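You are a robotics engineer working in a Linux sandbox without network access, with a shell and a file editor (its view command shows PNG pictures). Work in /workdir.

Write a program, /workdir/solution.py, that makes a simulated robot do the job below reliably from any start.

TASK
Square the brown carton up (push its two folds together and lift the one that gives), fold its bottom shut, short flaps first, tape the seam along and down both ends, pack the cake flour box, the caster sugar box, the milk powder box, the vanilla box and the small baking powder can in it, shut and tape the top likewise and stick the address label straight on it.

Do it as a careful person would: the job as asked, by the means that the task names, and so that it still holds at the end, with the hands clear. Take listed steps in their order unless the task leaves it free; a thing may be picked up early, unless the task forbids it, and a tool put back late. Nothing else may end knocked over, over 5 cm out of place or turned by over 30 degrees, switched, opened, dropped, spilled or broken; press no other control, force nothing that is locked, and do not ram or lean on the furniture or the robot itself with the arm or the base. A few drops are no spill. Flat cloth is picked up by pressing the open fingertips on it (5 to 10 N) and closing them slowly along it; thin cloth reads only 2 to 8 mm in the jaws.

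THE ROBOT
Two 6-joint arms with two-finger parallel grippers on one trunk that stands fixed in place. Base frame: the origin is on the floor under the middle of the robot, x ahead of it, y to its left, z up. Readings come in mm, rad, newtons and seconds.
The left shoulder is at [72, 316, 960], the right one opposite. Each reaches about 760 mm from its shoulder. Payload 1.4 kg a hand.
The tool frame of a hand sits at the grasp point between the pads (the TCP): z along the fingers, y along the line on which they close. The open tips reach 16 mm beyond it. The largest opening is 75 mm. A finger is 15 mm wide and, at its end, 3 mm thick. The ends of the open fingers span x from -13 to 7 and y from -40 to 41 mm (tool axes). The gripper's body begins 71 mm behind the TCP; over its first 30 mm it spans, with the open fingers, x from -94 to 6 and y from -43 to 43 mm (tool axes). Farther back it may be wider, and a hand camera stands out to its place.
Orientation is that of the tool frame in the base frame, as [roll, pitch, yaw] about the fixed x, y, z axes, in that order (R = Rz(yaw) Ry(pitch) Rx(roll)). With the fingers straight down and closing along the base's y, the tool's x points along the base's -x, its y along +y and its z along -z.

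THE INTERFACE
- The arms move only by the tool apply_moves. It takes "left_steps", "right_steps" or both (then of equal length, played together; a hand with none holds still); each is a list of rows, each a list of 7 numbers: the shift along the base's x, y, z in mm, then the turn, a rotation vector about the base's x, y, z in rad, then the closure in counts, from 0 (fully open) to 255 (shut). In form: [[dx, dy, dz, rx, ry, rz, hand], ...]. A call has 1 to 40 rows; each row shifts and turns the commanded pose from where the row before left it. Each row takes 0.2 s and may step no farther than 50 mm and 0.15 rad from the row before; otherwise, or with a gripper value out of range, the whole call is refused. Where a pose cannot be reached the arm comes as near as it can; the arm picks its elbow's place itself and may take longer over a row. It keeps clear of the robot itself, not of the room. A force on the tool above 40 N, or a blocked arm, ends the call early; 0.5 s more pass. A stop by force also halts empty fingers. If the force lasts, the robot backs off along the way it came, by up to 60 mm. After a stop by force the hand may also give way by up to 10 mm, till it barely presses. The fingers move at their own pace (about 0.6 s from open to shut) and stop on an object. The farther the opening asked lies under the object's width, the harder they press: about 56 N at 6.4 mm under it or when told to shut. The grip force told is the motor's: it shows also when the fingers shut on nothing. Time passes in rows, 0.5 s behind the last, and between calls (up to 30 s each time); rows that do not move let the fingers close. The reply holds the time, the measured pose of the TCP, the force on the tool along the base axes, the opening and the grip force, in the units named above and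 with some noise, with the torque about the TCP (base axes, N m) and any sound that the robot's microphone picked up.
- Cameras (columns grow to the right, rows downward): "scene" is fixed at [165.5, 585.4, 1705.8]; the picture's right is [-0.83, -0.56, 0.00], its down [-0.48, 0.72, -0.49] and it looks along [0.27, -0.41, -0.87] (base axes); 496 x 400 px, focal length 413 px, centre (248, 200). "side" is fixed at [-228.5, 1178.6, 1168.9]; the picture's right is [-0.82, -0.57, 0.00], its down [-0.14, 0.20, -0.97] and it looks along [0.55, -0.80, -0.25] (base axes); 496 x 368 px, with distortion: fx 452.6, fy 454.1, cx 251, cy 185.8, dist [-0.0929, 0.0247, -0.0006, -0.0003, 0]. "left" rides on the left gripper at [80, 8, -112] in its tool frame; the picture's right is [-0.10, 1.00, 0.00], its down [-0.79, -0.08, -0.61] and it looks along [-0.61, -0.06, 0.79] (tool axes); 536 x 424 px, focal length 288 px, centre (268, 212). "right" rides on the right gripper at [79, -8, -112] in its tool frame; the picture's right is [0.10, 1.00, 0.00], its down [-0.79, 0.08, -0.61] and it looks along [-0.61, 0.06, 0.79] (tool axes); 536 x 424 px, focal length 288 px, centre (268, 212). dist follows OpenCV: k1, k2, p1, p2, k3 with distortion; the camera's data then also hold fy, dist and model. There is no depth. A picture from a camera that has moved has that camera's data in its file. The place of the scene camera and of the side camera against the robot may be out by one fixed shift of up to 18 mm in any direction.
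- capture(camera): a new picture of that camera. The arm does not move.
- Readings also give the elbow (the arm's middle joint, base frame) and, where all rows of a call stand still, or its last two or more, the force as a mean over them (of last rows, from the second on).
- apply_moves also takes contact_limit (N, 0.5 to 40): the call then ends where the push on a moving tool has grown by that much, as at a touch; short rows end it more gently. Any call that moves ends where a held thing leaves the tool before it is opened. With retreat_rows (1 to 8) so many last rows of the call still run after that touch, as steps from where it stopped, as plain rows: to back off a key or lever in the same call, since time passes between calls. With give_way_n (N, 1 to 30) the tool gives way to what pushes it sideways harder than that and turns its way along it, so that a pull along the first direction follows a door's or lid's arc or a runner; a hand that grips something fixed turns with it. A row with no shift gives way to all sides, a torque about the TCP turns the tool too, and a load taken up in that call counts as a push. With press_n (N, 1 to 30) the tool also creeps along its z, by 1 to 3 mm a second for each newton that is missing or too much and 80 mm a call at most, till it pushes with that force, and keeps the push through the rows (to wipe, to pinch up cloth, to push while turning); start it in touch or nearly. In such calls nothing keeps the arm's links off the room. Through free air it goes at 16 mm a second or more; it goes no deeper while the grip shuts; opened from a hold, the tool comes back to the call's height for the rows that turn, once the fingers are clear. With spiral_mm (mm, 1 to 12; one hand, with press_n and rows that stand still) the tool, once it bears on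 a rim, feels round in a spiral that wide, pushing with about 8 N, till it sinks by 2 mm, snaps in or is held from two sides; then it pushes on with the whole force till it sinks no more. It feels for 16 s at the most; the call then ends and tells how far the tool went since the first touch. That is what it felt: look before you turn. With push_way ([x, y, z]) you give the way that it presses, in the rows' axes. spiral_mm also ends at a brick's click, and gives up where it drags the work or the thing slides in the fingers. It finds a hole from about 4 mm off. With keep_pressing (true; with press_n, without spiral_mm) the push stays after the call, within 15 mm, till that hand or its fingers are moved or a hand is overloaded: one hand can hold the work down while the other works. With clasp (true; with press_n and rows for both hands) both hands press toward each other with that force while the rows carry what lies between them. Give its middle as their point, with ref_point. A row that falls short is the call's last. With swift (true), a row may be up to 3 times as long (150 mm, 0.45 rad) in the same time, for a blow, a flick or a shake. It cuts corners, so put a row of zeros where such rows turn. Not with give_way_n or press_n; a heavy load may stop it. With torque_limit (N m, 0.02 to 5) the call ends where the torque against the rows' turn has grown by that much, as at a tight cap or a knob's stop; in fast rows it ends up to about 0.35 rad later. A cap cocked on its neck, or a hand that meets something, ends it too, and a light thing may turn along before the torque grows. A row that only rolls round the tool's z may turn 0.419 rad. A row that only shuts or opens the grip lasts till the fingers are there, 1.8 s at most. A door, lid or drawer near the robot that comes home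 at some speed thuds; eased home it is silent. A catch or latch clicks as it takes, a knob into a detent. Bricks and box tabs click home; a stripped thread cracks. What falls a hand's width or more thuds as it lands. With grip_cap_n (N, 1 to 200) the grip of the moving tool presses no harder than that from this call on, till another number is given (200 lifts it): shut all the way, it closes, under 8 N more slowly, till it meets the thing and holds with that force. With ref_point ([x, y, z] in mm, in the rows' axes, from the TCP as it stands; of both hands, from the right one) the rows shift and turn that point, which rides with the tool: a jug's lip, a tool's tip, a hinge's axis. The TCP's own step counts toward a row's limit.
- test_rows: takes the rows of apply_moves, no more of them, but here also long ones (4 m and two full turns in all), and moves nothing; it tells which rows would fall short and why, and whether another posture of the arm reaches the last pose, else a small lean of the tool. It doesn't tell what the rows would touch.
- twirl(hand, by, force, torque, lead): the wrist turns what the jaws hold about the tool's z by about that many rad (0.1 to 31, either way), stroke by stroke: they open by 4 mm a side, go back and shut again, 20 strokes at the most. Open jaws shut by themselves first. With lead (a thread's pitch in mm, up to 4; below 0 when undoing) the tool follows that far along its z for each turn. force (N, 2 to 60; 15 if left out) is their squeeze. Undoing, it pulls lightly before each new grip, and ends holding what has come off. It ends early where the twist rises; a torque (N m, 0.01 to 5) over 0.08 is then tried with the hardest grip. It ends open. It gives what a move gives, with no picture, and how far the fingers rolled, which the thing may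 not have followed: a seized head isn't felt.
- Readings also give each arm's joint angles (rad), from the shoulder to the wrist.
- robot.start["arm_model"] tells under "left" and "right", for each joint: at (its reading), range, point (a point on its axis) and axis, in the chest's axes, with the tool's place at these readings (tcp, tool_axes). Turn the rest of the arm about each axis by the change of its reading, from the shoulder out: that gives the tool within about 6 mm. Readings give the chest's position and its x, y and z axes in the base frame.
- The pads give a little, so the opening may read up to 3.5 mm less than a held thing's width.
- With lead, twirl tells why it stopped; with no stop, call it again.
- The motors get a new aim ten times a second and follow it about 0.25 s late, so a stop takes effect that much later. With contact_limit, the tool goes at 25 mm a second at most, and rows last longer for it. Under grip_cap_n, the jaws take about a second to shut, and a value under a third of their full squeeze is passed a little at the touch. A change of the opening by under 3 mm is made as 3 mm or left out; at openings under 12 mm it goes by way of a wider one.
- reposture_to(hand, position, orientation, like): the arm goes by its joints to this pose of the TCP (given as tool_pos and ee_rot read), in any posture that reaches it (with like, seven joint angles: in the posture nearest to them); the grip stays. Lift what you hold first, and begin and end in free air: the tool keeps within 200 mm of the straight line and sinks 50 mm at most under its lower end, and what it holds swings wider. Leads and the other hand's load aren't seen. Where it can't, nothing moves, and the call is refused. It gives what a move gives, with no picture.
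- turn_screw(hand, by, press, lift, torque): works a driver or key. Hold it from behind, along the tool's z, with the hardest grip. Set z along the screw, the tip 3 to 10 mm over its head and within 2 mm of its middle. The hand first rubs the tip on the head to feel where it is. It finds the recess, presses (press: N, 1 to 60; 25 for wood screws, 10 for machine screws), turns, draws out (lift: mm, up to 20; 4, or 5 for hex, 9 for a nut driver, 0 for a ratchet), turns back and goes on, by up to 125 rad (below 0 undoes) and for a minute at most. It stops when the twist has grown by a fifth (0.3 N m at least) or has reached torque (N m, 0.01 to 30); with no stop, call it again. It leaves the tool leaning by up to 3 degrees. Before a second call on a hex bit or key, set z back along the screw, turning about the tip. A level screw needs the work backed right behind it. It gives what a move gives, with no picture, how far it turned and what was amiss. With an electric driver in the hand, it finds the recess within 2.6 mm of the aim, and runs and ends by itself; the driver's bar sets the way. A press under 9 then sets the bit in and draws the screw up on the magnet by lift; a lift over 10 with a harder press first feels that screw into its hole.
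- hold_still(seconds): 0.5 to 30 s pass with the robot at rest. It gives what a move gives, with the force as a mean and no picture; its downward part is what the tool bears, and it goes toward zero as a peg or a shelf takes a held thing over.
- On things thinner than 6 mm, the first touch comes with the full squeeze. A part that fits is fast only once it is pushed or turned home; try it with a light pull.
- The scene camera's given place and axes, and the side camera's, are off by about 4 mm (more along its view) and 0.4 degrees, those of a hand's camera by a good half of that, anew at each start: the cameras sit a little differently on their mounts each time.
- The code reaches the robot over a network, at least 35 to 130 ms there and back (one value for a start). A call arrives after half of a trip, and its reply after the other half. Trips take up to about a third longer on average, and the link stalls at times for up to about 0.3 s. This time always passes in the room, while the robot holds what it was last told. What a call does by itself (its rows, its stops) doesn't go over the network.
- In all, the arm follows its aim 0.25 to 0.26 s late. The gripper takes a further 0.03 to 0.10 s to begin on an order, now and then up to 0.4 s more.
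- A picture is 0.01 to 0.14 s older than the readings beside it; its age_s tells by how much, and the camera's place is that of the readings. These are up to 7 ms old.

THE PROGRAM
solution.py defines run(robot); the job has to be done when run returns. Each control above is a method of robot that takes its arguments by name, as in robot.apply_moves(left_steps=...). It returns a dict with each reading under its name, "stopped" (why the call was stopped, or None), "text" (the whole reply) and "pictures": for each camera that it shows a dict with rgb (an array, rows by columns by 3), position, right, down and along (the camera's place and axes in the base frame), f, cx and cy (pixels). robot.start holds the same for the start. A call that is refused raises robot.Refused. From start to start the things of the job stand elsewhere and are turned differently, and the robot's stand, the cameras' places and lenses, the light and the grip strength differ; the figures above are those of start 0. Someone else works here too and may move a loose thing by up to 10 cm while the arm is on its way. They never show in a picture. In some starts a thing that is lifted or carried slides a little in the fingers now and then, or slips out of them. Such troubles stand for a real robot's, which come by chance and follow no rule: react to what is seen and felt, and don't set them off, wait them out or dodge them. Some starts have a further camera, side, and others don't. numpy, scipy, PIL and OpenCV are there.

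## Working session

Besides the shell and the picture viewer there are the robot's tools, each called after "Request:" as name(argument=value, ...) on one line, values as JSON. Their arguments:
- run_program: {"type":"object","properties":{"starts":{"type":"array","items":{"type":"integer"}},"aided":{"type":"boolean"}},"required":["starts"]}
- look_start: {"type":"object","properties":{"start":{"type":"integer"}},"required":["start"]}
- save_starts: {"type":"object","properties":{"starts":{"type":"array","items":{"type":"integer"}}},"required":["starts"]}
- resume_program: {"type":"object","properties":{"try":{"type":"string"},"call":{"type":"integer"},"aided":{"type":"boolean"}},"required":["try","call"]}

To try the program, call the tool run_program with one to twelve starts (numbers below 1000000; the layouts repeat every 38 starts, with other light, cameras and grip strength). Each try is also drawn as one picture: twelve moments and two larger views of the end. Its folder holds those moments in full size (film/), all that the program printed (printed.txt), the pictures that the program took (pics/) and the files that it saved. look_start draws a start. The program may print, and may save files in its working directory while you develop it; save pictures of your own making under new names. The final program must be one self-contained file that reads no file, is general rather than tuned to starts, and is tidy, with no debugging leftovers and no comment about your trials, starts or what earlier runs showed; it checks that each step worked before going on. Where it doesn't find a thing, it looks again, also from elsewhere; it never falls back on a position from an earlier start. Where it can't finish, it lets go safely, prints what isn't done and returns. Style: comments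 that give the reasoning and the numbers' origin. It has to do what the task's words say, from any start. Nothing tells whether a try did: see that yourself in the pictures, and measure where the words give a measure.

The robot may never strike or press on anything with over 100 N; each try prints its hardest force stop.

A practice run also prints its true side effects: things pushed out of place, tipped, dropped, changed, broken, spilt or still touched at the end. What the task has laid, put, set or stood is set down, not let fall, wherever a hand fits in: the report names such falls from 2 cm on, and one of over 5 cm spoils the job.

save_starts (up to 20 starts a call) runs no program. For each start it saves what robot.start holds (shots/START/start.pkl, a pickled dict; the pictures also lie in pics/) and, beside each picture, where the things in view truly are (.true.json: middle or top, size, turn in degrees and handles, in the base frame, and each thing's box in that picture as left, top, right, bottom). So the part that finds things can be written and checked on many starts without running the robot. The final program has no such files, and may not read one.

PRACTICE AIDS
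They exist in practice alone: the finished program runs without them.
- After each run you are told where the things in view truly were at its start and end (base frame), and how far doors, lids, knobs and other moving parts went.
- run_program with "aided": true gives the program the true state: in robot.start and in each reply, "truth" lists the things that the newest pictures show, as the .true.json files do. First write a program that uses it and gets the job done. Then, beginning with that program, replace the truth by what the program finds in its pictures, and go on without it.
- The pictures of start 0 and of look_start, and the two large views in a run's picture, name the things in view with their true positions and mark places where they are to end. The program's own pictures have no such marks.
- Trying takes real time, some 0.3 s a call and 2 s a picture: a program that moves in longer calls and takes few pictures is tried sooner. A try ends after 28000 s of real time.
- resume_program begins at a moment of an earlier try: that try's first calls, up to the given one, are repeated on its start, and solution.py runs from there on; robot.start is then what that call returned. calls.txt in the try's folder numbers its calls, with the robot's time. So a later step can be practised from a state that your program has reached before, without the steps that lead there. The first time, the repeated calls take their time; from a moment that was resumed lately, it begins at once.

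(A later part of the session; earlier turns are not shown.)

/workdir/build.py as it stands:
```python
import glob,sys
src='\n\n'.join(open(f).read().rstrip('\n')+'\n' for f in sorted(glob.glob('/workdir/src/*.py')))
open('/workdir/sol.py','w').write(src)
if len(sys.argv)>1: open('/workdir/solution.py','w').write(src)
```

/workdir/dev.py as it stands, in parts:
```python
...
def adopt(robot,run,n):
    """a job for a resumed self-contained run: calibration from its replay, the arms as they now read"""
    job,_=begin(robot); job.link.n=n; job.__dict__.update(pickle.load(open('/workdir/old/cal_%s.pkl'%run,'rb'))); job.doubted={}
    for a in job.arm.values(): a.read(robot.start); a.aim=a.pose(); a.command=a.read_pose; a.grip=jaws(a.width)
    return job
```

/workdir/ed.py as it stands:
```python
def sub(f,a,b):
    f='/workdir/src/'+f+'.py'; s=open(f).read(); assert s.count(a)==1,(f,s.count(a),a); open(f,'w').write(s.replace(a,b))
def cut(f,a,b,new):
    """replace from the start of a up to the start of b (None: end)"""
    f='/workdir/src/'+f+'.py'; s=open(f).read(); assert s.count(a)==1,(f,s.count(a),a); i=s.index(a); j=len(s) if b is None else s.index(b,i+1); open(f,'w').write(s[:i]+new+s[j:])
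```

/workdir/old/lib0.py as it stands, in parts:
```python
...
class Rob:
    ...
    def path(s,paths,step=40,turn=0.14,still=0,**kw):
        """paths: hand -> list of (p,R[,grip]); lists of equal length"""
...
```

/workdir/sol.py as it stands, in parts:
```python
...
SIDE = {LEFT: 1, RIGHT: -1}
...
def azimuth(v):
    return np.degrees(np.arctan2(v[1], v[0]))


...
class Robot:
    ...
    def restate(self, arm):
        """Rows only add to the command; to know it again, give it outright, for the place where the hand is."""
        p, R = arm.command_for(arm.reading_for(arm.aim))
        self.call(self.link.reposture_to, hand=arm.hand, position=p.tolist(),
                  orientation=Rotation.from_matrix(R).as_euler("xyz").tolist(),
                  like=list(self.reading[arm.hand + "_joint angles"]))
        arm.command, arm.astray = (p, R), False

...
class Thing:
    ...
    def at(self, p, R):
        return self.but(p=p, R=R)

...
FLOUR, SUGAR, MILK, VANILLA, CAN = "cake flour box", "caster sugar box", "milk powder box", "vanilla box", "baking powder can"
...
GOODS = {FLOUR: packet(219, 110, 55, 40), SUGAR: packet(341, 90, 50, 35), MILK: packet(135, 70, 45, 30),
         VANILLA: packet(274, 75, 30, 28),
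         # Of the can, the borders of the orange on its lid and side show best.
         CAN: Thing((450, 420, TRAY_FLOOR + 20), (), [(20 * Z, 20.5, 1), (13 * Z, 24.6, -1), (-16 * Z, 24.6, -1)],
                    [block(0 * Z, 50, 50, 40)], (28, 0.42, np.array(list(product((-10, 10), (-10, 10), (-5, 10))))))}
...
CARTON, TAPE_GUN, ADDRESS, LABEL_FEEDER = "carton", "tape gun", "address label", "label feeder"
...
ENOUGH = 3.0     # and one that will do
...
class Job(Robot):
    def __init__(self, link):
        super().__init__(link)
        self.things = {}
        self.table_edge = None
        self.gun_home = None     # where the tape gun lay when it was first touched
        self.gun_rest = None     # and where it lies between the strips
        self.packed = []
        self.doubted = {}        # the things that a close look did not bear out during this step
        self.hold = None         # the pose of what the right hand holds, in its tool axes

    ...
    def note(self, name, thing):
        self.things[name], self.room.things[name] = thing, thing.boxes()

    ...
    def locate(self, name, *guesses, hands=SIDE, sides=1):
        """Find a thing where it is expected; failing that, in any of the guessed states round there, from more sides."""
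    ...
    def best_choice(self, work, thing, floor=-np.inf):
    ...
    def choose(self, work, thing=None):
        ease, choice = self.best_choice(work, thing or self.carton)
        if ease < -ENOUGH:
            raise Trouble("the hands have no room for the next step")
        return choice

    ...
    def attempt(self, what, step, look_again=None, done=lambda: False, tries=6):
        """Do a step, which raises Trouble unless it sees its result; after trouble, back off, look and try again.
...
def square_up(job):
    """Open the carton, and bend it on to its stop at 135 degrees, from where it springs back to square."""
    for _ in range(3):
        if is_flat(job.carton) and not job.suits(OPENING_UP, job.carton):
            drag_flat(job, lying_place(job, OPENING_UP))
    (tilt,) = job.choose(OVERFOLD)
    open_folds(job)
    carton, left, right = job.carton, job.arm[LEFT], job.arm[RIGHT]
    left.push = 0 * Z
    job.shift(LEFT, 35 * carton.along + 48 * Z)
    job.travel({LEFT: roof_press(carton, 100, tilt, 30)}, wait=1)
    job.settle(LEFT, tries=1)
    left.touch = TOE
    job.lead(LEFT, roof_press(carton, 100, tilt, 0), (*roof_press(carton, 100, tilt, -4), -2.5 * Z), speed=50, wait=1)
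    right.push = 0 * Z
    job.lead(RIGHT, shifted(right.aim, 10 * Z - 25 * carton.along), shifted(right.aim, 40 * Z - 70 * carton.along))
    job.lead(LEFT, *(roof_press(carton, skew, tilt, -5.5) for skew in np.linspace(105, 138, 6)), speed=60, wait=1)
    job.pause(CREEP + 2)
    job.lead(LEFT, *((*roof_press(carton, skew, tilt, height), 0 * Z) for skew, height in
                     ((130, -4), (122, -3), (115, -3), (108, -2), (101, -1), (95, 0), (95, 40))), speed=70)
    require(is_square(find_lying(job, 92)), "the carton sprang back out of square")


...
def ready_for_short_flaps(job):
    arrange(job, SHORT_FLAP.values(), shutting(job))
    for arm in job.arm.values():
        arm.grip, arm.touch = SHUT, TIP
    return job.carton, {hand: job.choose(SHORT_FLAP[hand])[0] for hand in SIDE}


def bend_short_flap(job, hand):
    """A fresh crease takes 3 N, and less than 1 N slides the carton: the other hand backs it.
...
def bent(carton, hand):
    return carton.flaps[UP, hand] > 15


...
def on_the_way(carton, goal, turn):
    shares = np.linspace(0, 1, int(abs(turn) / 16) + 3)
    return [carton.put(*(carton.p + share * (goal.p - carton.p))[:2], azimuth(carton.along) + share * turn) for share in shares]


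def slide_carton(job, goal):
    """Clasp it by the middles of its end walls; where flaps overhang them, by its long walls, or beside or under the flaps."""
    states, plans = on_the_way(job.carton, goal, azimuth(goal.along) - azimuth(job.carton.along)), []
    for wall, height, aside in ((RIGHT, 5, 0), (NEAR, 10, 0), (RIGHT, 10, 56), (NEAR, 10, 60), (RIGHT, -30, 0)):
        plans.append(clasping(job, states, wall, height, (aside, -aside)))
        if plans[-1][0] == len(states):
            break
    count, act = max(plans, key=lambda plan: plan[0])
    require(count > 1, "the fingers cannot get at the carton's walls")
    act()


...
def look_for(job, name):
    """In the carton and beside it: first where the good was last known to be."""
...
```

View /workdir/v/a.png

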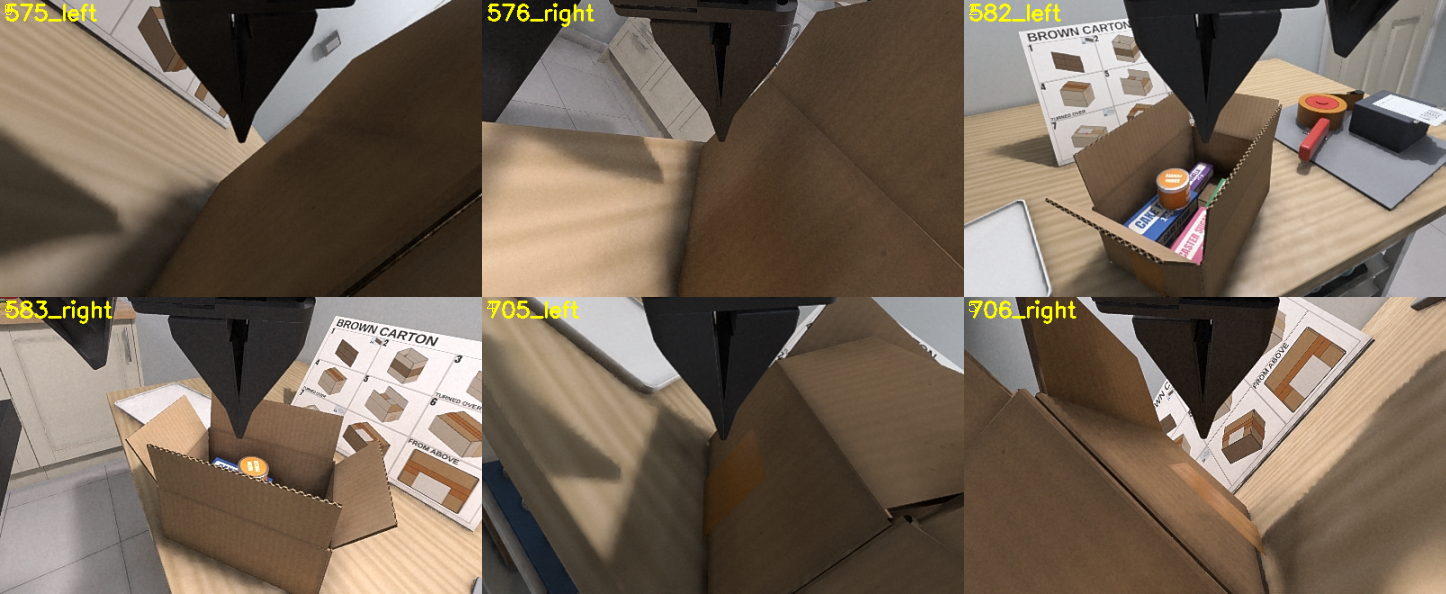

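```bash
cd /workdir && cat > /tmp/e2.py <<'EOF'
from ed import *
sub('k_move', '''def slide_carton(job, goal):
    """Clasp it by the middles of its end walls; where flaps overhang them, by its long walls, or beside or under the flaps."""
    states, plans = on_the_way(job.carton, goal, azimuth(goal.along) - azimuth(job.carton.along)), []
''', '''def slide_carton(job, goal, repeat=0):
    """Clasp it by the middles of its end walls; where flaps overhang them, by its long walls, or beside or under the flaps.

    The soft arms may lack the torque to turn it: at each repeat they clasp farther off centre, so that the squeeze helps.
    """
    turn, plans = azimuth(goal.along) - azimuth(job.carton.along), []
    states, lever = on_the_way(job.carton, goal, turn), repeat * np.clip(turn / 2, -7, 7)
''')
sub('k_move', '(aside, -aside)))', '(lever + aside, lever - aside)))')
sub('k_move', '''    for _ in range(3):
        carton = job.carton
        if not job.suits''', '''    for repeat in range(3):
        carton = job.carton
        if not job.suits''')
sub('k_move', '                slide_carton(job, goal)', '                slide_carton(job, goal, repeat)')
sub('g_job', '''        ease, choice = self.best_choice(work, thing or self.carton)
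        if ease < -ENOUGH:
''', '''        """The margins are generous and the arms soft, so each refusal in a step lowers the demand, by up to 6 mm."""
        ease, choice = self.best_choice(work, thing or self.carton)
        if ease < -ENOUGH - 2 * min(self.refusals, 3):
            self.refusals += 1
''')
sub('g_job', '''        self.doubted = {}
        for count''', '''        self.doubted, self.refusals = {}, 0
        for count''')
sub('g_job', '''        self.hold = None         # the pose''', '''        self.refusals = 0        # how often this step was put off for want of room
        self.hold = None         # the pose''')
EOF
PYTHONPATH=/workdir python3 /tmp/e2.py; python3 build.py; python3 lint.py; grep -n "slide_carton" src/*.py
python3 - <<'EOF'
import glob,os
d='/workdir/runs/118_start304'
pics=sorted(int(os.path.basename(f).split('_')[0]) for f in glob.glob(d+'/pics/*.png')); pics=[p for p in pics if p]
caps=[l.split()[0] for l in open(d+'/calls.txt') if 'capture' in l]
print(len(pics),len(caps),dict(zip(pics,caps))[571])
EOF
```

```text
unused []
unused members set()
unused in refined {'others', 'views'}
3163 lines; over 130: 0
src/k_move.py:79:def slide_carton(job, goal, repeat=0):
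src/k_move.py:131:                slide_carton(job, goal, repeat)
src/z_run.py:17:            slide_carton(job, lying_place(job, [PICK_UP]))
242 242 523
```

```bash
cd /workdir && cp old/job304.pkl old/cal_304.pkl && cat > solution.py <<'E'
import sys; sys.path.insert(0,'/workdir')
from dev import *
def run(robot):
    job=adopt(robot,'304',523); job.refusals=0
    for a in job.arm.values(): job.restate(a)
    job.locate(CARTON)
    try:
        ready_for_short_flaps(job)
        # the recovery that looks inside: pretend the milk box is still believed to be on the tray
        job.packed.remove(MILK); job.note(MILK, GOODS[MILK].at(job.things['tray'].p+20*Z, np.eye(3)))
        look_for(job, MILK); print('packed',job.packed)
        for hand in SIDE:
            job.attempt("bend a short flap", lambda: bend_short_flap(job, hand), done=lambda: bent(job.carton, hand))
    except Exception: traceback.print_exc(file=sys.stdout)
E
python3 -c "import solution"
```

```text
(no output)
```

Request:
resume_program(try="118_start304", call=523)

```text
start 304: the program ran to its end; ended at 1232 s after 82 calls; force stops 0; side effects: none; picture: runs/122_start304/film.png
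truly, at the start (base frame, mm): brown carton middle [504.0, 95.0, 742.0], turned -100.0 degrees; cake flour box middle [463.0, 543.0, 764.0], turned 18.0 degrees; brown carton inside top [460.0, 103.0, 818.0], turned -100.0 degrees; caster sugar box middle [489.0, 463.0, 761.0], turned 18.0 degrees; milk powder box middle [470.0, 376.0, 759.0], turned 18.0 degrees; vanilla box middle [496.0, 313.0, 758.0], turned 18.0 degrees; small baking powder can middle [579.0, 376.0, 764.0], turned 18.0 degrees; address label middle [480.0, -429.0, 823.0], turned -81.0 degrees; label feeder middle [506.0, -425.0, 785.0], turned -81.0 degrees; tape board middle [553.0, -344.0, 744.0], turned -81.0 degrees; red tape gun middle [544.0, -269.0, 777.0], turned 9.0 degrees; brown carton right bottom flap middle [388.0, -72.0, 744.0], turned to -0.0 degrees (shut 90.0, open 0.0); white goods tray middle [497.0, 439.0, 746.0], turned 18.0 degrees; brown carton right wall middle [471.0, -87.0, 744.0], turned to 2.0 degrees (shut 90.0, open 0.0); brown carton back bottom flap middle [390.0, -37.0, 751.0], turned to 0.0 degrees (shut 90.0, open 0.0); brown carton back wall middle [478.0, -53.0, 751.0], turned to 178.0 degrees (shut 90.0, open 0.0)
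truly, at the end (base frame, mm): brown carton middle [410.0, 10.0, 792.0], turned 119.0 degrees; cake flour box middle [489.0, 101.0, 767.0], turned -63.0 degrees; brown carton inside top [477.0, 46.0, 748.0], turned 119.0 degrees; caster sugar box middle [423.0, 74.0, 765.0], turned -60.0 degrees; milk powder box middle [455.0, -2.0, 762.0], turned -60.0 degrees; vanilla box middle [536.0, 18.0, 761.0], turned -61.0 degrees; small baking powder can middle [499.0, 75.0, 805.0], turned 55.0 degrees; address label middle [480.0, -429.0, 823.0], turned -81.0 degrees; brown carton front top flap middle [405.0, 7.0, 881.0], turned to -7.6 degrees (shut 90.0, open 0.0); brown carton right top flap middle [435.0, 125.0, 867.0], turned to 42.2 degrees (shut 90.0, open 0.0); brown carton left top flap middle [517.0, -28.0, 868.0], turned to 39.8 degrees (shut 90.0, open 0.0); brown carton right wall middle [422.0, 147.0, 792.0], turned to 87.6 degrees (shut 90.0, open 0.0); brown carton back top flap middle [545.0, 90.0, 881.0], turned to -6.3 degrees (shut 90.0, open 0.0); brown carton left wall middle [529.0, -49.0, 792.0], turned to 87.6 degrees (shut 90.0, open 0.0); brown carton front bottom flap middle [443.0, 28.0, 742.0], turned to 90.0 degrees (shut 90.0, open 0.0); brown carton right bottom flap middle [442.0, 114.0, 745.0], turned to 89.7 degrees (shut 90.0, open 0.0)
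truly, parts that move: brown carton right bottom flap turns from 90 (shut) to 0 (open) degrees: -0 at the start, -0 to 147.1 on the way, 89.7 at the end; brown carton right wall turns from 90 (shut) to 0 (open) degrees: 2 at the start, 2 to 135 on the way, 87.6 at the end; brown carton back bottom flap turns from 90 (shut) to 0 (open) degrees: 0 at the start, -9.6 to 90.3 on the way, 90.1 at the end; brown carton back wall turns from 90 (shut) to 0 (open) degrees: 178 at the start, 45 to 178 on the way, 92.4 at the end; brown carton left bottom flap turns from 90 (shut) to 0 (open) degrees: 0 at the start, 0 to 145.2 on the way, 89.7 at the end; brown carton front bottom flap turns from 90 (shut) to 0 (open) degrees: 0 at the start, -0.1 to 90.3 on the way, 90 at the end; brown carton left wall turns from 90 (shut) to 0 (open) degrees: 2 at the start, 2 to 135 on the way, 87.6 at the end; brown carton left top flap turns from 90 (shut) to 0 (open) degrees: 0 at the start, -67.1 to 76.2 on the way, 39.8 at the end
```

```bash
cd /workdir; cat runs/122*/log.txt | cut -c1-200; grep "act:" runs/122*/moves.txt | cut -c1-200
```

```text
#529 run:3 carton (485,39,793) az127 sk92 -36,-38,-7,-8 m0.56/2v 1s 
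#541 act:7 carton (484,38,793) az126 sk92 -36,-38,-8,-7 m0.57/2v 2s 
#553 act:7 carton (487,34,793) az119 sk92 -36,-38,-8,-7 m0.57/2v 2s 
#557 look_for:2 carton (488,35,793) az119 sk92 -36,-38,-7,-8 m0.57/2v 1s 
#566 look_beside:2 powder (513,430,762) az0 m0.18/3v 2s  BAD
   inside 569 powder True m0.49/1v None
packed ['cake flour box', 'caster sugar box', 'vanilla box', 'baking powder can', 'milk powder box']
#581 act:7 carton (487,35,793) az119 sk92 -36,-38,-8,-7 m0.57/2v 2s 
#593 bend_short_flap:19 carton (484,41,792) az118 sk92 41,-28,-7,-9 m0.59/2v 1s 
#605 bend_short_flap:19 carton (485,39,791) az118 sk92 41,39,-5,-11 m0.55/2v 1s 
530 act:3  l[570 106 802] e[ 0  2 -1] r[1 0 0] F[-1  2  2] w0.0 r[403 -26 804] e[ 0 -1  0] r[0 0 0] F[1 1 3] w0.0
535 act:4  l[552  95 798] e[ 2  4 -6] r[0 0 1] F[ 7  3 -2] w0.0 r[420 -14 800] e[-2 -3 -3] r[-1  1  0] F[-3 -3  2] w0.0
536 act:5  l[562  78 801] e[ 6  7 -2] r[ 1 -1  1] F[2 4 2] w0.0 r[420  -9 799] e[ 16 -20  -4] r[-3 -1 -5] F[-2 -5 -1] w0.0
537 act:6  l[584  81 805] e[3 1 1] r[ 0 -1  0] F[-6  0  2] w0.0 r[382  -1 801] e[ 3 -2 -3] r[ 0  0 -1] F[ 4  1 -2] w0.0
538 act:7  l[ 329   80 1017] e[-1  0  2] r[ 0  0 -1] F[ 4 -2  2] w0.0 r[ 381  -77 1015] e[1 1 0] r[0 0 0] F[-1  1 -2] w0.0
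542 act:3  l[574 101 798] e[ 1  3 -5] r[1 0 1] F[0 0 1] w0.0 r[397 -22 801] e[ 0 -2 -2] r[-1  1  0] F[0 2 1] w0.0
547 act:4  l[557  86 802] e[ 3  3 -1] r[ 0 -1  0] F[ 7  2 -3] w0.0 r[414  -7 802] e[-3 -1 -2] r[0 1 0] F[-4 -3  1] w0.0
548 act:5  l[568  73 802] e[ 9  9 -1] r[ 1 -2  2] F[2 5 1] w0.0 r[415   1 801] e[ 14 -16  -2] r[-1 -1 -4] F[-3 -4  0] w0.0
549 act:6  l[585  73 809] e[2 0 6] r[-1 -1  0] F[-9 -1  2] w0.0 r[379   8 804] e[2 0 0] r[0 0 0] F[ 3  2 -2] w0.0
550 act:7  l[ 328   79 1016] e[-1  0  1] r[ 0  0 -1] F[ 2 -2  1] w0.0 r[ 381  -77 1016] e[2 1 1] r[0 0 0] F[-1  0 -3] w0.0
570 act:3  l[580  90 799] e[ 0  1 -4] r[1 0 0] F[1 0 1] w0.0 r[397 -20 801] e[-2 -2 -2] r[-1  1  0] F[0 0 3] w0.0
575 act:4  l[562  83 799] e[ 3  5 -3] r[0 0 1] F[ 7  2 -2] w0.0 r[416  -6 801] e[-4  0 -2] r[0 1 0] F[-5 -2  2] w0.0
576 act:5  l[562  81 798] e[ 6 10 -5] r[ 1 -1  2] F[1 5 1] w0.0 r[416  -3 800] e[ 12 -14  -3] r[-2 -1 -4] F[-3 -3 -1] w0.0
577 act:6  l[582  82 806] e[1 2 4] r[ 0 -1  0] F[-8 -2  2] w0.0 r[383   1 802] e[ 4 -1 -1] r[ 0  0 -1] F[ 2  1 -2] w0.0
578 act:7  l[ 328   79 1017] e[-1  0  3] r[ 0  0 -1] F[ 4 -1  1] w0.0 r[ 384  -76 1016] e[4 2 1] r[ 0 -1  1] F[-1  0 -2] w0.0
```

```bash
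cd /workdir && python3 build.py x && python3 lint.py && cp solution.py old/solution_123.py && export OPENBLAS_NUM_THREADS=1 && timeout 400 python3 mock.py "[0]" 2>&1 | tail -4 | cut -c1-200
```

```text
unused []
unused members set()
unused in refined {'views', 'others'}
3163 lines; over 130: 0
  File "/workdir/sol.py", line 2590, in arrange
    slide_carton(job, goal, repeat)
    ~~~~~~~~~~~~^^^^^^^^^^^^^^^^^^^
TypeError: _slide() takes 2 positional arguments but 3 were given
```

Request:
run_program(starts=[310,311,312,313,314,315,316,317,318,319,320,321])

```text
start 310: the program ran to its end; ended at 1656 s after 828 calls; force stops 0; side effects: none; picture: runs/123_start310/film.png
truly, at the start (base frame, mm): brown carton middle [398.0, 39.0, 742.0], turned -88.0 degrees; cake flour box middle [344.0, 297.0, 764.0], turned 90.0 degrees; brown carton inside top [354.0, 37.0, 818.0], turned -88.0 degrees; caster sugar box middle [429.0, 297.0, 761.0], turned 90.0 degrees; milk powder box middle [506.0, 252.0, 759.0], turned 90.0 degrees; vanilla box middle [574.0, 257.0, 758.0], turned 90.0 degrees; small baking powder can middle [539.0, 355.0, 764.0], turned 90.0 degrees; address label middle [384.0, -468.0, 823.0], turned -90.0 degrees; label feeder middle [410.0, -468.0, 785.0], turned -90.0 degrees; tape board middle [469.0, -397.0, 744.0], turned -90.0 degrees; red tape gun middle [474.0, -321.0, 777.0], turned 0.0 degrees; brown carton right bottom flap middle [321.0, -150.0, 744.0], turned to -0.0 degrees (shut 90.0, open 0.0); brown carton right wall middle [406.0, -146.0, 744.0], turned to 2.0 degrees (shut 90.0, open 0.0); brown carton back bottom flap middle [316.0, -115.0, 751.0], turned to 0.0 degrees (shut 90.0, open 0.0);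 brown carton back wall middle [405.0, -111.0, 751.0], turned to 178.0 degrees (shut 90.0, open 0.0); white goods tray middle [454.0, 297.0, 746.0], turned 90.0 degrees
truly, at the end (base frame, mm): brown carton middle [522.0, -18.0, 792.0], turned -99.0 degrees; cake flour box middle [406.0, -46.0, 768.0], turned -99.0 degrees; brown carton inside top [446.0, -6.0, 748.0], turned -99.0 degrees; caster sugar box middle [474.0, -55.0, 765.0], turned -100.0 degrees; milk powder box middle [485.0, 34.0, 762.0], turned -98.0 degrees; vanilla box middle [414.0, 59.0, 761.0], turned -99.0 degrees; small baking powder can middle [406.0, -13.0, 805.0], turned -91.0 degrees; address label middle [485.0, -13.0, 845.0], turned -9.0 degrees; label feeder middle [410.0, -468.0, 785.0], turned -90.0 degrees; tape board middle [469.0, -397.0, 744.0], turned -90.0 degrees; red tape gun middle [475.0, -319.0, 777.0], turned -1.0 degrees; white goods tray middle [454.0, 297.0, 746.0], turned 90.0 degrees; checked tea towel middle [657.0, 525.0, 762.0], its own corners [[574.0, 596.0, 745.0], [574.0, 464.0, 745.0], [729.0, 456.0, 780.0], [699.0, 596.0, 746.0]], 21% lying open; small blue tray middle [655.0, 525.0, 760.0], turned -90.0 degrees; brown carton right wall middle [428.0, -117.0, 792.0], turned to 89.1 degrees (shut 90.0, open 0.0); brown carton right top flap middle [434.0, -79.0, 839.0], turned to 90.0 degrees (shut 90.0, open 0.0)
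truly, parts that move: brown carton right bottom flap turns from 90 (shut) to 0 (open) degrees: -0 at the start, -0 to 144 on the way, 89.9 at the end; brown carton right wall turns from 90 (shut) to 0 (open) degrees: 2 at the start, 2 to 135 on the way, 89.1 at the end; brown carton back bottom flap turns from 90 (shut) to 0 (open) degrees: 0 at the start, -11.3 to 90.3 on the way, 90 at the end; brown carton back wall turns from 90 (shut) to 0 (open) degrees: 178 at the start, 45 to 178 on the way, 90.9 at the end; brown carton right top flap turns from 90 (shut) to 0 (open) degrees: -0 at the start, -65.1 to 124.8 on the way, 90 at the end; brown carton left bottom flap turns from 90 (shut) to 0 (open) degrees: 0 at the start, 0 to 144 on the way, 89.7 at the end; brown carton left wall turns from 90 (shut) to 0 (open) degrees: 2 at the start, 2 to 135 on the way, 89.1 at the end; brown carton front bottom flap turns from 90 (shut) to 0 (open) degrees: 0 at the start, -1.2 to 90.3 on the way, 90 at the end
While trying to tape the seam: stopped in row 7 (right hand): the held thing left the tool; the commanded pose is now the measured one.
While trying to fold a long flap: the carton is not where it was.

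start 311: the program ran to its end; ended at 1640 s after 802 calls; force stops 0; side effects: none; picture: runs/123_start311/film.png
truly, at the start (base frame, mm): brown carton middle [445.0, 136.0, 742.0], turned -93.0 degrees; cake flour box middle [555.0, 425.0, 764.0], turned -90.0 degrees; brown carton inside top [401.0, 139.0, 818.0], turned -93.0 degrees; caster sugar box middle [470.0, 425.0, 761.0], turned -90.0 degrees; milk powder box middle [393.0, 470.0, 759.0], turned -90.0 degrees; vanilla box middle [325.0, 465.0, 758.0], turned -90.0 degrees; small baking powder can middle [360.0, 367.0, 764.0], turned -90.0 degrees; address label middle [344.0, -357.0, 823.0], turned -91.0 degrees; label feeder middle [370.0, -358.0, 785.0], turned -91.0 degrees; tape board middle [431.0, -287.0, 744.0], turned -91.0 degrees; white goods tray middle [445.0, 425.0, 746.0], turned -90.0 degrees; red tape gun middle [436.0, -212.0, 777.0], turned -1.0 degrees; brown carton left bottom flap middle [362.0, 176.0, 748.0], turned to 0.0 degrees (shut 90.0, open 0.0); brown carton left wall middle [447.0, 171.0, 748.0], turned to 2.0 degrees (shut 90.0, open 0.0); brown carton front bottom flap middle [357.0, 141.0, 742.0], turned to 0.0 degrees (shut 90.0, open 0.0); brown carton right bottom flap middle [351.0, -44.0, 744.0], turned to -0.0 degrees (shut 90.0, open 0.0)
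truly, at the end (base frame, mm): brown carton middle [501.0, 52.0, 792.0], turned -98.0 degrees; cake flour box middle [383.0, 21.0, 767.0], turned 82.0 degrees; brown carton inside top [425.0, 63.0, 748.0], turned -98.0 degrees; caster sugar box middle [452.0, 11.0, 765.0], turned 82.0 degrees; milk powder box middle [468.0, 99.0, 762.0], turned -98.0 degrees; vanilla box middle [395.0, 123.0, 761.0], turned -98.0 degrees; small baking powder can middle [386.0, 44.0, 807.0], turned 91.0 degrees; address label middle [461.0, 55.0, 845.0], turned -7.0 degrees; label feeder middle [369.0, -358.0, 785.0], turned -91.0 degrees; white goods tray middle [445.0, 425.0, 746.0], turned -90.0 degrees; tape board middle [430.0, -287.0, 744.0], turned -91.0 degrees; red tape gun middle [432.0, -216.0, 777.0], turned -2.0 degrees; brown carton left wall middle [441.0, 174.0, 792.0], turned to 89.8 degrees (shut 90.0, open 0.0); brown carton left top flap middle [436.0, 136.0, 839.0], turned to 89.9 degrees (shut 90.0, open 0.0); checked tea towel middle [657.0, 624.0, 762.0], its own corners [[574.0, 696.0, 745.0], [574.0, 563.0, 745.0], [730.0, 556.0, 780.0], [700.0, 696.0, 746.0]], 21% lying open; small blue tray middle [655.0, 625.0, 760.0], turned -90.0 degrees
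truly, parts that move: brown carton left bottom flap turns from 90 (shut) to 0 (open) degrees: 0 at the start, 0 to 142.3 on the way, 89.7 at the end; brown carton left wall turns from 90 (shut) to 0 (open) degrees: 2 at the start, 2 to 135 on the way, 89.8 at the end; brown carton front bottom flap turns from 90 (shut) to 0 (open) degrees: 0 at the start, -1.5 to 90.3 on the way, 90 at the end; brown carton right bottom flap turns from 90 (shut) to 0 (open) degrees: -0 at the start, -0 to 138.5 on the way, 89.7 at the end; brown carton left top flap turns from 90 (shut) to 0 (open) degrees: 0 at the start, -64.7 to 127.2 on the way, 89.9 at the end; brown carton right wall turns from 90 (shut) to 0 (open) degrees: 2 at the start, 2 to 135 on the way, 89.8 at the end; brown carton back bottom flap turns from 90 (shut) to 0 (open) degrees: 0 at the start, -16.3 to 90.3 on the way, 90 at the end; brown carton front top flap turns from 90 (shut) to 0 (open) degrees: 0 at the start, -23.3 to 90.3 on the way, 90.2 at the end

start 312: the program ran to its end; ended at 1578 s after 796 calls; force stops 0; side effects: none; picture: runs/123_start312/film.png
truly, at the start (base frame, mm): brown carton middle [513.0, 86.0, 742.0], turned -99.0 degrees; cake flour box middle [590.0, 369.0, 764.0], turned -89.0 degrees; brown carton inside top [469.0, 94.0, 818.0], turned -99.0 degrees; caster sugar box middle [505.0, 368.0, 761.0], turned -89.0 degrees; milk powder box middle [427.0, 412.0, 759.0], turned -89.0 degrees; vanilla box middle [359.0, 406.0, 758.0], turned -89.0 degrees; small baking powder can middle [396.0, 308.0, 764.0], turned -89.0 degrees; address label middle [406.0, -424.0, 823.0], turned -96.0 degrees; label feeder middle [432.0, -427.0, 785.0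], turned -96.0 degrees; tape board middle [499.0, -362.0, 744.0], turned -96.0 degrees; red tape gun middle [510.0, -287.0, 777.0], turned -6.0 degrees; brown carton right bottom flap middle [399.0, -82.0, 744.0], turned to -0.0 degrees (shut 90.0, open 0.0); white goods tray middle [480.0, 367.0, 746.0], turned -89.0 degrees; brown carton right wall middle [482.0, -96.0, 744.0], turned to 2.0 degrees (shut 90.0, open 0.0); brown carton back bottom flap middle [401.0, -47.0, 751.0], turned to 0.0 degrees (shut 90.0, open 0.0); brown carton back wall middle [488.0, -61.0, 751.0], turned to 178.0 degrees (shut 90.0, open 0.0)
truly, at the end (base frame, mm): brown carton middle [555.0, -5.0, 792.0], turned -97.0 degrees; cake flour box middle [437.0, -38.0, 767.0], turned 83.0 degrees; brown carton inside top [479.0, 5.0, 748.0], turned -97.0 degrees; caster sugar box middle [505.0, -46.0, 765.0], turned 81.0 degrees; milk powder box middle [520.0, 43.0, 762.0], turned 81.0 degrees; vanilla box middle [450.0, 69.0, 761.0], turned -98.0 degrees; small baking powder can middle [443.0, -12.0, 807.0], turned 112.0 degrees; address label middle [515.0, -3.0, 845.0], turned -7.0 degrees; label feeder middle [432.0, -427.0, 785.0], turned -96.0 degrees; tape board middle [499.0, -362.0, 744.0], turned -96.0 degrees; white goods tray middle [480.0, 367.0, 746.0], turned -89.0 degrees; red tape gun middle [510.0, -285.0, 777.0], turned -6.0 degrees; brown carton right wall middle [465.0, -107.0, 792.0], turned to 89.4 degrees (shut 90.0, open 0.0); brown carton left wall middle [493.0, 115.0, 792.0], turned to 89.4 degrees (shut 90.0, open 0.0); brown carton right top flap middle [469.0, -69.0, 839.0], turned to 89.9 degrees (shut 90.0, open 0.0)
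truly, parts that move: brown carton right bottom flap turns from 90 (shut) to 0 (open) degrees: -0 at the start, -0 to 144.5 on the way, 89.7 at the end; brown carton right wall turns from 90 (shut) to 0 (open) degrees: 2 at the start, 2 to 135 on the way, 89.4 at the end; brown carton back bottom flap turns from 90 (shut) to 0 (open) degrees: 0 at the start, -8.9 to 90.3 on the way, 90 at the end; brown carton back wall turns from 90 (shut) to 0 (open) degrees: 178 at the start, 45 to 178 on the way, 90.6 at the end; brown carton left bottom flap turns from 90 (shut) to 0 (open) degrees: 0 at the start, 0 to 142.1 on the way, 89.7 at the end; brown carton front bottom flap turns from 90 (shut) to 0 (open) degrees: 0 at the start, -1.5 to 90.4 on the way, 90 at the end; brown carton left wall turns from 90 (shut) to 0 (open) degrees: 2 at the start, 2 to 135 on the way, 89.4 at the end; brown carton back top flap turns from 90 (shut) to 0 (open) degrees: 0 at the start, -19.8 to 90.3 on the way, 90.2 at the end
While trying to press the label down: the carton is not where it was.

start 313: the program ran to its end; ended at 1607 s after 787 calls; force stops 0; side effects: none; picture: runs/123_start313/film.png
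truly, at the start (base frame, mm): cake flour box middle [444.0, 370.0, 764.0], turned 179.0 degrees; brown carton inside top [451.0, 145.0, 818.0], turned -115.0 degrees; caster sugar box middle [445.0, 455.0, 761.0], turned 179.0 degrees; milk powder box middle [491.0, 531.0, 759.0], turned 179.0 degrees; vanilla box middle [487.0, 599.0, 758.0], turned 179.0 degrees; small baking powder can middle [389.0, 566.0, 764.0], turned 179.0 degrees; address label middle [453.0, -401.0, 823.0], turned -79.0 degrees; label feeder middle [478.0, -396.0, 785.0], turned -79.0 degrees; tape board middle [522.0, -314.0, 744.0], turned -79.0 degrees; red tape gun middle [512.0, -239.0, 777.0], turned 11.0 degrees; white goods tray middle [446.0, 480.0, 746.0], turned 179.0 degrees; brown carton right top flap middle [489.0, -78.0, 744.0], turned to -0.0 degrees (shut 90.0, open 0.0); brown carton right wall middle [412.0, -42.0, 744.0], turned to 2.0 degrees (shut 90.0, open 0.0); brown carton right bottom flap middle [336.0, -5.0, 744.0], turned to -0.0 degrees (shut 90.0, open 0.0); brown carton back wall middle [427.0, -10.0, 751.0], turned to 178.0 degrees (shut 90.0, open 0.0); brown carton back top flap middle [508.0, -48.0, 751.0], turned to 0.0 degrees (shut 90.0, open 0.0)
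truly, at the end (base frame, mm): brown carton middle [521.0, 25.0, 792.0], turned -99.0 degrees; cake flour box middle [404.0, 0.0, 767.0], turned -98.0 degrees; brown carton inside top [445.0, 37.0, 748.0], turned -99.0 degrees; caster sugar box middle [473.0, -9.0, 765.0], turned -100.0 degrees; milk powder box middle [484.0, 76.0, 762.0], turned -99.0 degrees; vanilla box middle [416.0, 103.0, 761.0], turned -100.0 degrees; small baking powder can middle [410.0, 29.0, 805.0], turned -40.0 degrees; address label middle [483.0, 27.0, 845.0], turned -9.0 degrees; white goods tray middle [446.0, 480.0, 746.0], turned 179.0 degrees; label feeder middle [478.0, -396.0, 785.0], turned -79.0 degrees; tape board middle [522.0, -314.0, 744.0], turned -79.0 degrees; red tape gun middle [510.0, -238.0, 777.0], turned 11.0 degrees; brown carton left wall middle [463.0, 146.0, 792.0], turned to 89.0 degrees (shut 90.0, open 0.0); brown carton left top flap middle [457.0, 108.0, 839.0], turned to 90.0 degrees (shut 90.0, open 0.0)
truly, parts that move: brown carton right top flap turns from 90 (shut) to 0 (open) degrees: -0 at the start, -62.3 to 124.8 on the way, 90 at the end; brown carton right wall turns from 90 (shut) to 0 (open) degrees: 2 at the start, 2 to 135 on the way, 89 at the end; brown carton right bottom flap turns from 90 (shut) to 0 (open) degrees: -0 at the start, -0 to 145.6 on the way, 89.7 at the end; brown carton back wall turns from 90 (shut) to 0 (open) degrees: 178 at the start, 45 to 178 on the way, 91 at the end; brown carton back top flap turns from 90 (shut) to 0 (open) degrees: 0 at the start, -20.3 to 90.3 on the way, 90.3 at the end; brown carton left bottom flap turns from 90 (shut) to 0 (open) degrees: 0 at the start, 0 to 140.7 on the way, 89.7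 at the end; brown carton front bottom flap turns from 90 (shut) to 0 (open) degrees: 0 at the start, -1.1 to 90.3 on the way, 90 at the end; brown carton left wall turns from 90 (shut) to 0 (open) degrees: 2 at the start, 2 to 135 on the way, 89 at the end
While trying to fold a long flap: the carton is not where it was.

start 314: the program ran to its end; ended at 1763 s after 860 calls; force stops 0; side effects: none; picture: runs/123_start314/film.png
truly, at the start (base frame, mm): brown carton middle [501.0, 2.0, 742.0], turned -90.0 degrees; cake flour box middle [638.0, 292.0, 764.0], turned -91.0 degrees; brown carton inside top [456.0, 2.0, 818.0], turned -90.0 degrees; caster sugar box middle [553.0, 293.0, 761.0], turned -91.0 degrees; milk powder box middle [477.0, 339.0, 759.0], turned -91.0 degrees; vanilla box middle [409.0, 335.0, 758.0], turned -91.0 degrees; small baking powder can middle [443.0, 237.0, 764.0], turned -91.0 degrees; address label middle [482.0, -496.0, 823.0], turned -86.0 degrees; label feeder middle [508.0, -495.0, 785.0], turned -86.0 degrees; brown carton right bottom flap middle [417.0, -184.0, 744.0], turned to -0.0 degrees (shut 90.0, open 0.0); tape board middle [562.0, -419.0, 744.0], turned -86.0 degrees; red tape gun middle [561.0, -344.0, 777.0], turned 4.0 degrees; brown carton back bottom flap middle [413.0, -149.0, 751.0], turned to 0.0 degrees (shut 90.0, open 0.0); brown carton right wall middle [502.0, -183.0, 744.0], turned to 2.0 degrees (shut 90.0, open 0.0); brown carton back wall middle [502.0, -148.0, 751.0], turned to 178.0 degrees (shut 90.0, open 0.0); white goods tray middle [528.0, 294.0, 746.0], turned -91.0 degrees
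truly, at the end (base frame, mm): brown carton middle [537.0, -39.0, 792.0], turned -101.0 degrees; cake flour box middle [419.0, -66.0, 767.0], turned -99.0 degrees; brown carton inside top [462.0, -24.0, 748.0], turned -101.0 degrees; caster sugar box middle [488.0, -82.0, 765.0], turned 78.0 degrees; milk powder box middle [503.0, 10.0, 762.0], turned 79.0 degrees; vanilla box middle [433.0, 41.0, 761.0], turned 78.0 degrees; small baking powder can middle [432.0, -51.0, 807.0], turned 107.0 degrees; address label middle [498.0, -34.0, 845.0], turned -11.0 degrees; label feeder middle [508.0, -495.0, 785.0], turned -86.0 degrees; tape board middle [562.0, -419.0, 744.0], turned -86.0 degrees; red tape gun middle [552.0, -343.0, 777.0], turned 3.0 degrees; white goods tray middle [528.0, 294.0, 746.0], turned -91.0 degrees; brown carton right wall middle [441.0, -135.0, 792.0], turned to 89.1 degrees (shut 90.0, open 0.0); brown carton right top flap middle [448.0, -97.0, 839.0], turned to 90.0 degrees (shut 90.0, open 0.0)
truly, parts that move: brown carton right bottom flap turns from 90 (shut) to 0 (open) degrees: -0 at the start, -0 to 147.3 on the way, 89.7 at the end; brown carton back bottom flap turns from 90 (shut) to 0 (open) degrees: 0 at the start, -4 to 90.3 on the way, 90 at the end; brown carton right wall turns from 90 (shut) to 0 (open) degrees: 2 at the start, 2 to 135 on the way, 89.1 at the end; brown carton back wall turns from 90 (shut) to 0 (open) degrees: 178 at the start, 45 to 178 on the way, 90.9 at the end; brown carton right top flap turns from 90 (shut) to 0 (open) degrees: -0 at the start, -85.1 to 98.4 on the way, 90 at the end; brown carton left bottom flap turns from 90 (shut) to 0 (open) degrees: 0 at the start, 0 to 144.9 on the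 way, 89.7 at the end; brown carton front bottom flap turns from 90 (shut) to 0 (open) degrees: 0 at the start, -0.1 to 90.3 on the way, 90 at the end; brown carton left wall turns from 90 (shut) to 0 (open) degrees: 2 at the start, 2 to 135 on the way, 89.1 at the end
While trying to tape the seam: stopped in row 6 (right hand): the held thing left the tool; the commanded pose is now the measured one.

start 315: the program ran to its end; ended at 1810 s after 890 calls; force stops 0; side effects: none; picture: runs/123_start315/film.png
truly, at the start (base frame, mm): brown carton middle [413.0, 136.0, 742.0], turned -73.0 degrees; cake flour box middle [539.0, 420.0, 764.0], turned -89.0 degrees; brown carton inside top [371.0, 123.0, 818.0], turned -73.0 degrees; caster sugar box middle [454.0, 418.0, 761.0], turned -89.0 degrees; milk powder box middle [376.0, 461.0, 759.0], turned -89.0 degrees; vanilla box middle [308.0, 454.0, 758.0], turned -89.0 degrees; small baking powder can middle [346.0, 357.0, 764.0], turned -89.0 degrees; address label middle [355.0, -388.0, 823.0], turned -91.0 degrees; brown carton back bottom flap middle [372.0, -33.0, 751.0], turned to 0.0 degrees (shut 90.0, open 0.0); brown carton front bottom flap middle [328.0, 111.0, 742.0], turned to 0.0 degrees (shut 90.0, open 0.0); white goods tray middle [429.0, 417.0, 746.0], turned -89.0 degrees; brown carton left bottom flap middle [322.0, 145.0, 748.0], turned to 0.0 degrees (shut 90.0, open 0.0); brown carton right bottom flap middle [386.0, -65.0, 744.0], turned to -0.0 degrees (shut 90.0, open 0.0); brown carton back wall middle [457.0, -7.0, 751.0], turned to 178.0 degrees (shut 90.0, open 0.0); brown carton left wall middle [403.0, 170.0, 748.0], turned to 2.0 degrees (shut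 90.0, open 0.0); brown carton back top flap middle [542.0, 19.0, 751.0], turned to 0.0 degrees (shut 90.0, open 0.0)
truly, at the end (base frame, mm): brown carton middle [493.0, 71.0, 792.0], turned -92.0 degrees; cake flour box middle [379.0, 29.0, 768.0], turned 87.0 degrees; brown carton inside top [417.0, 74.0, 748.0], turned -92.0 degrees; caster sugar box middle [449.0, 27.0, 765.0], turned 88.0 degrees; milk powder box middle [452.0, 117.0, 762.0], turned -93.0 degrees; vanilla box middle [379.0, 136.0, 761.0], turned -94.0 degrees; small baking powder can middle [385.0, 63.0, 805.0], turned 98.0 degrees; address label middle [458.0, 71.0, 845.0], turned -2.0 degrees; label feeder middle [381.0, -388.0, 785.0], turned -91.0 degrees; white goods tray middle [429.0, 417.0, 746.0], turned -89.0 degrees; tape board middle [441.0, -317.0, 744.0], turned -91.0 degrees; red tape gun middle [441.0, -242.0, 777.0], turned -1.0 degrees; brown carton left wall middle [420.0, 185.0, 792.0], turned to 89.7 degrees (shut 90.0, open 0.0); brown carton left top flap middle [419.0, 147.0, 839.0], turned to 90.0 degrees (shut 90.0, open 0.0); brown carton left bottom flap middle [419.0, 147.0, 745.0], turned to 89.7 degrees (shut 90.0, open 0.0); brown carton back top flap middle [378.0, 74.0, 843.0], turned to 90.2 degrees (shut 90.0, open 0.0)
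truly, parts that move: brown carton back bottom flap turns from 90 (shut) to 0 (open) degrees: 0 at the start, -17.4 to 90.3 on the way, 90 at the end; brown carton front bottom flap turns from 90 (shut) to 0 (open) degrees: 0 at the start, -0.9 to 90.3 on the way, 90 at the end; brown carton left bottom flap turns from 90 (shut) to 0 (open) degrees: 0 at the start, 0 to 141.6 on the way, 89.7 at the end; brown carton right bottom flap turns from 90 (shut) to 0 (open) degrees: -0 at the start, -0 to 149.8 on the way, 89.7 at the end; brown carton back wall turns from 90 (shut) to 0 (open) degrees: 178 at the start, 45 to 178 on the way, 90.3 at the end; brown carton left wall turns from 90 (shut) to 0 (open) degrees: 2 at the start, 2 to 135 on the way, 89.7 at the end; brown carton back top flap turns from 90 (shut) to 0 (open) degrees: 0 at the start, -18.4 to 90.3 on the way, 90.2 at the end; brown carton left top flap turns from 90 (shut) to 0 (open) degrees: 0 at the start, -59 to 127.3 on the way, 90 at the end
While trying to spread the long flaps: the carton is not where it was.
While trying to pack the milk powder box: stopped in row 2 (left hand): the arm was blocked (forearm on something outside); the commanded pose is now the measured one.
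While trying to fold a long flap: the carton is not where it was.

start 316: the program ran to its end; ended at 1727 s after 828 calls; force stops 0; side effects: none; picture: runs/123_start316/film.png
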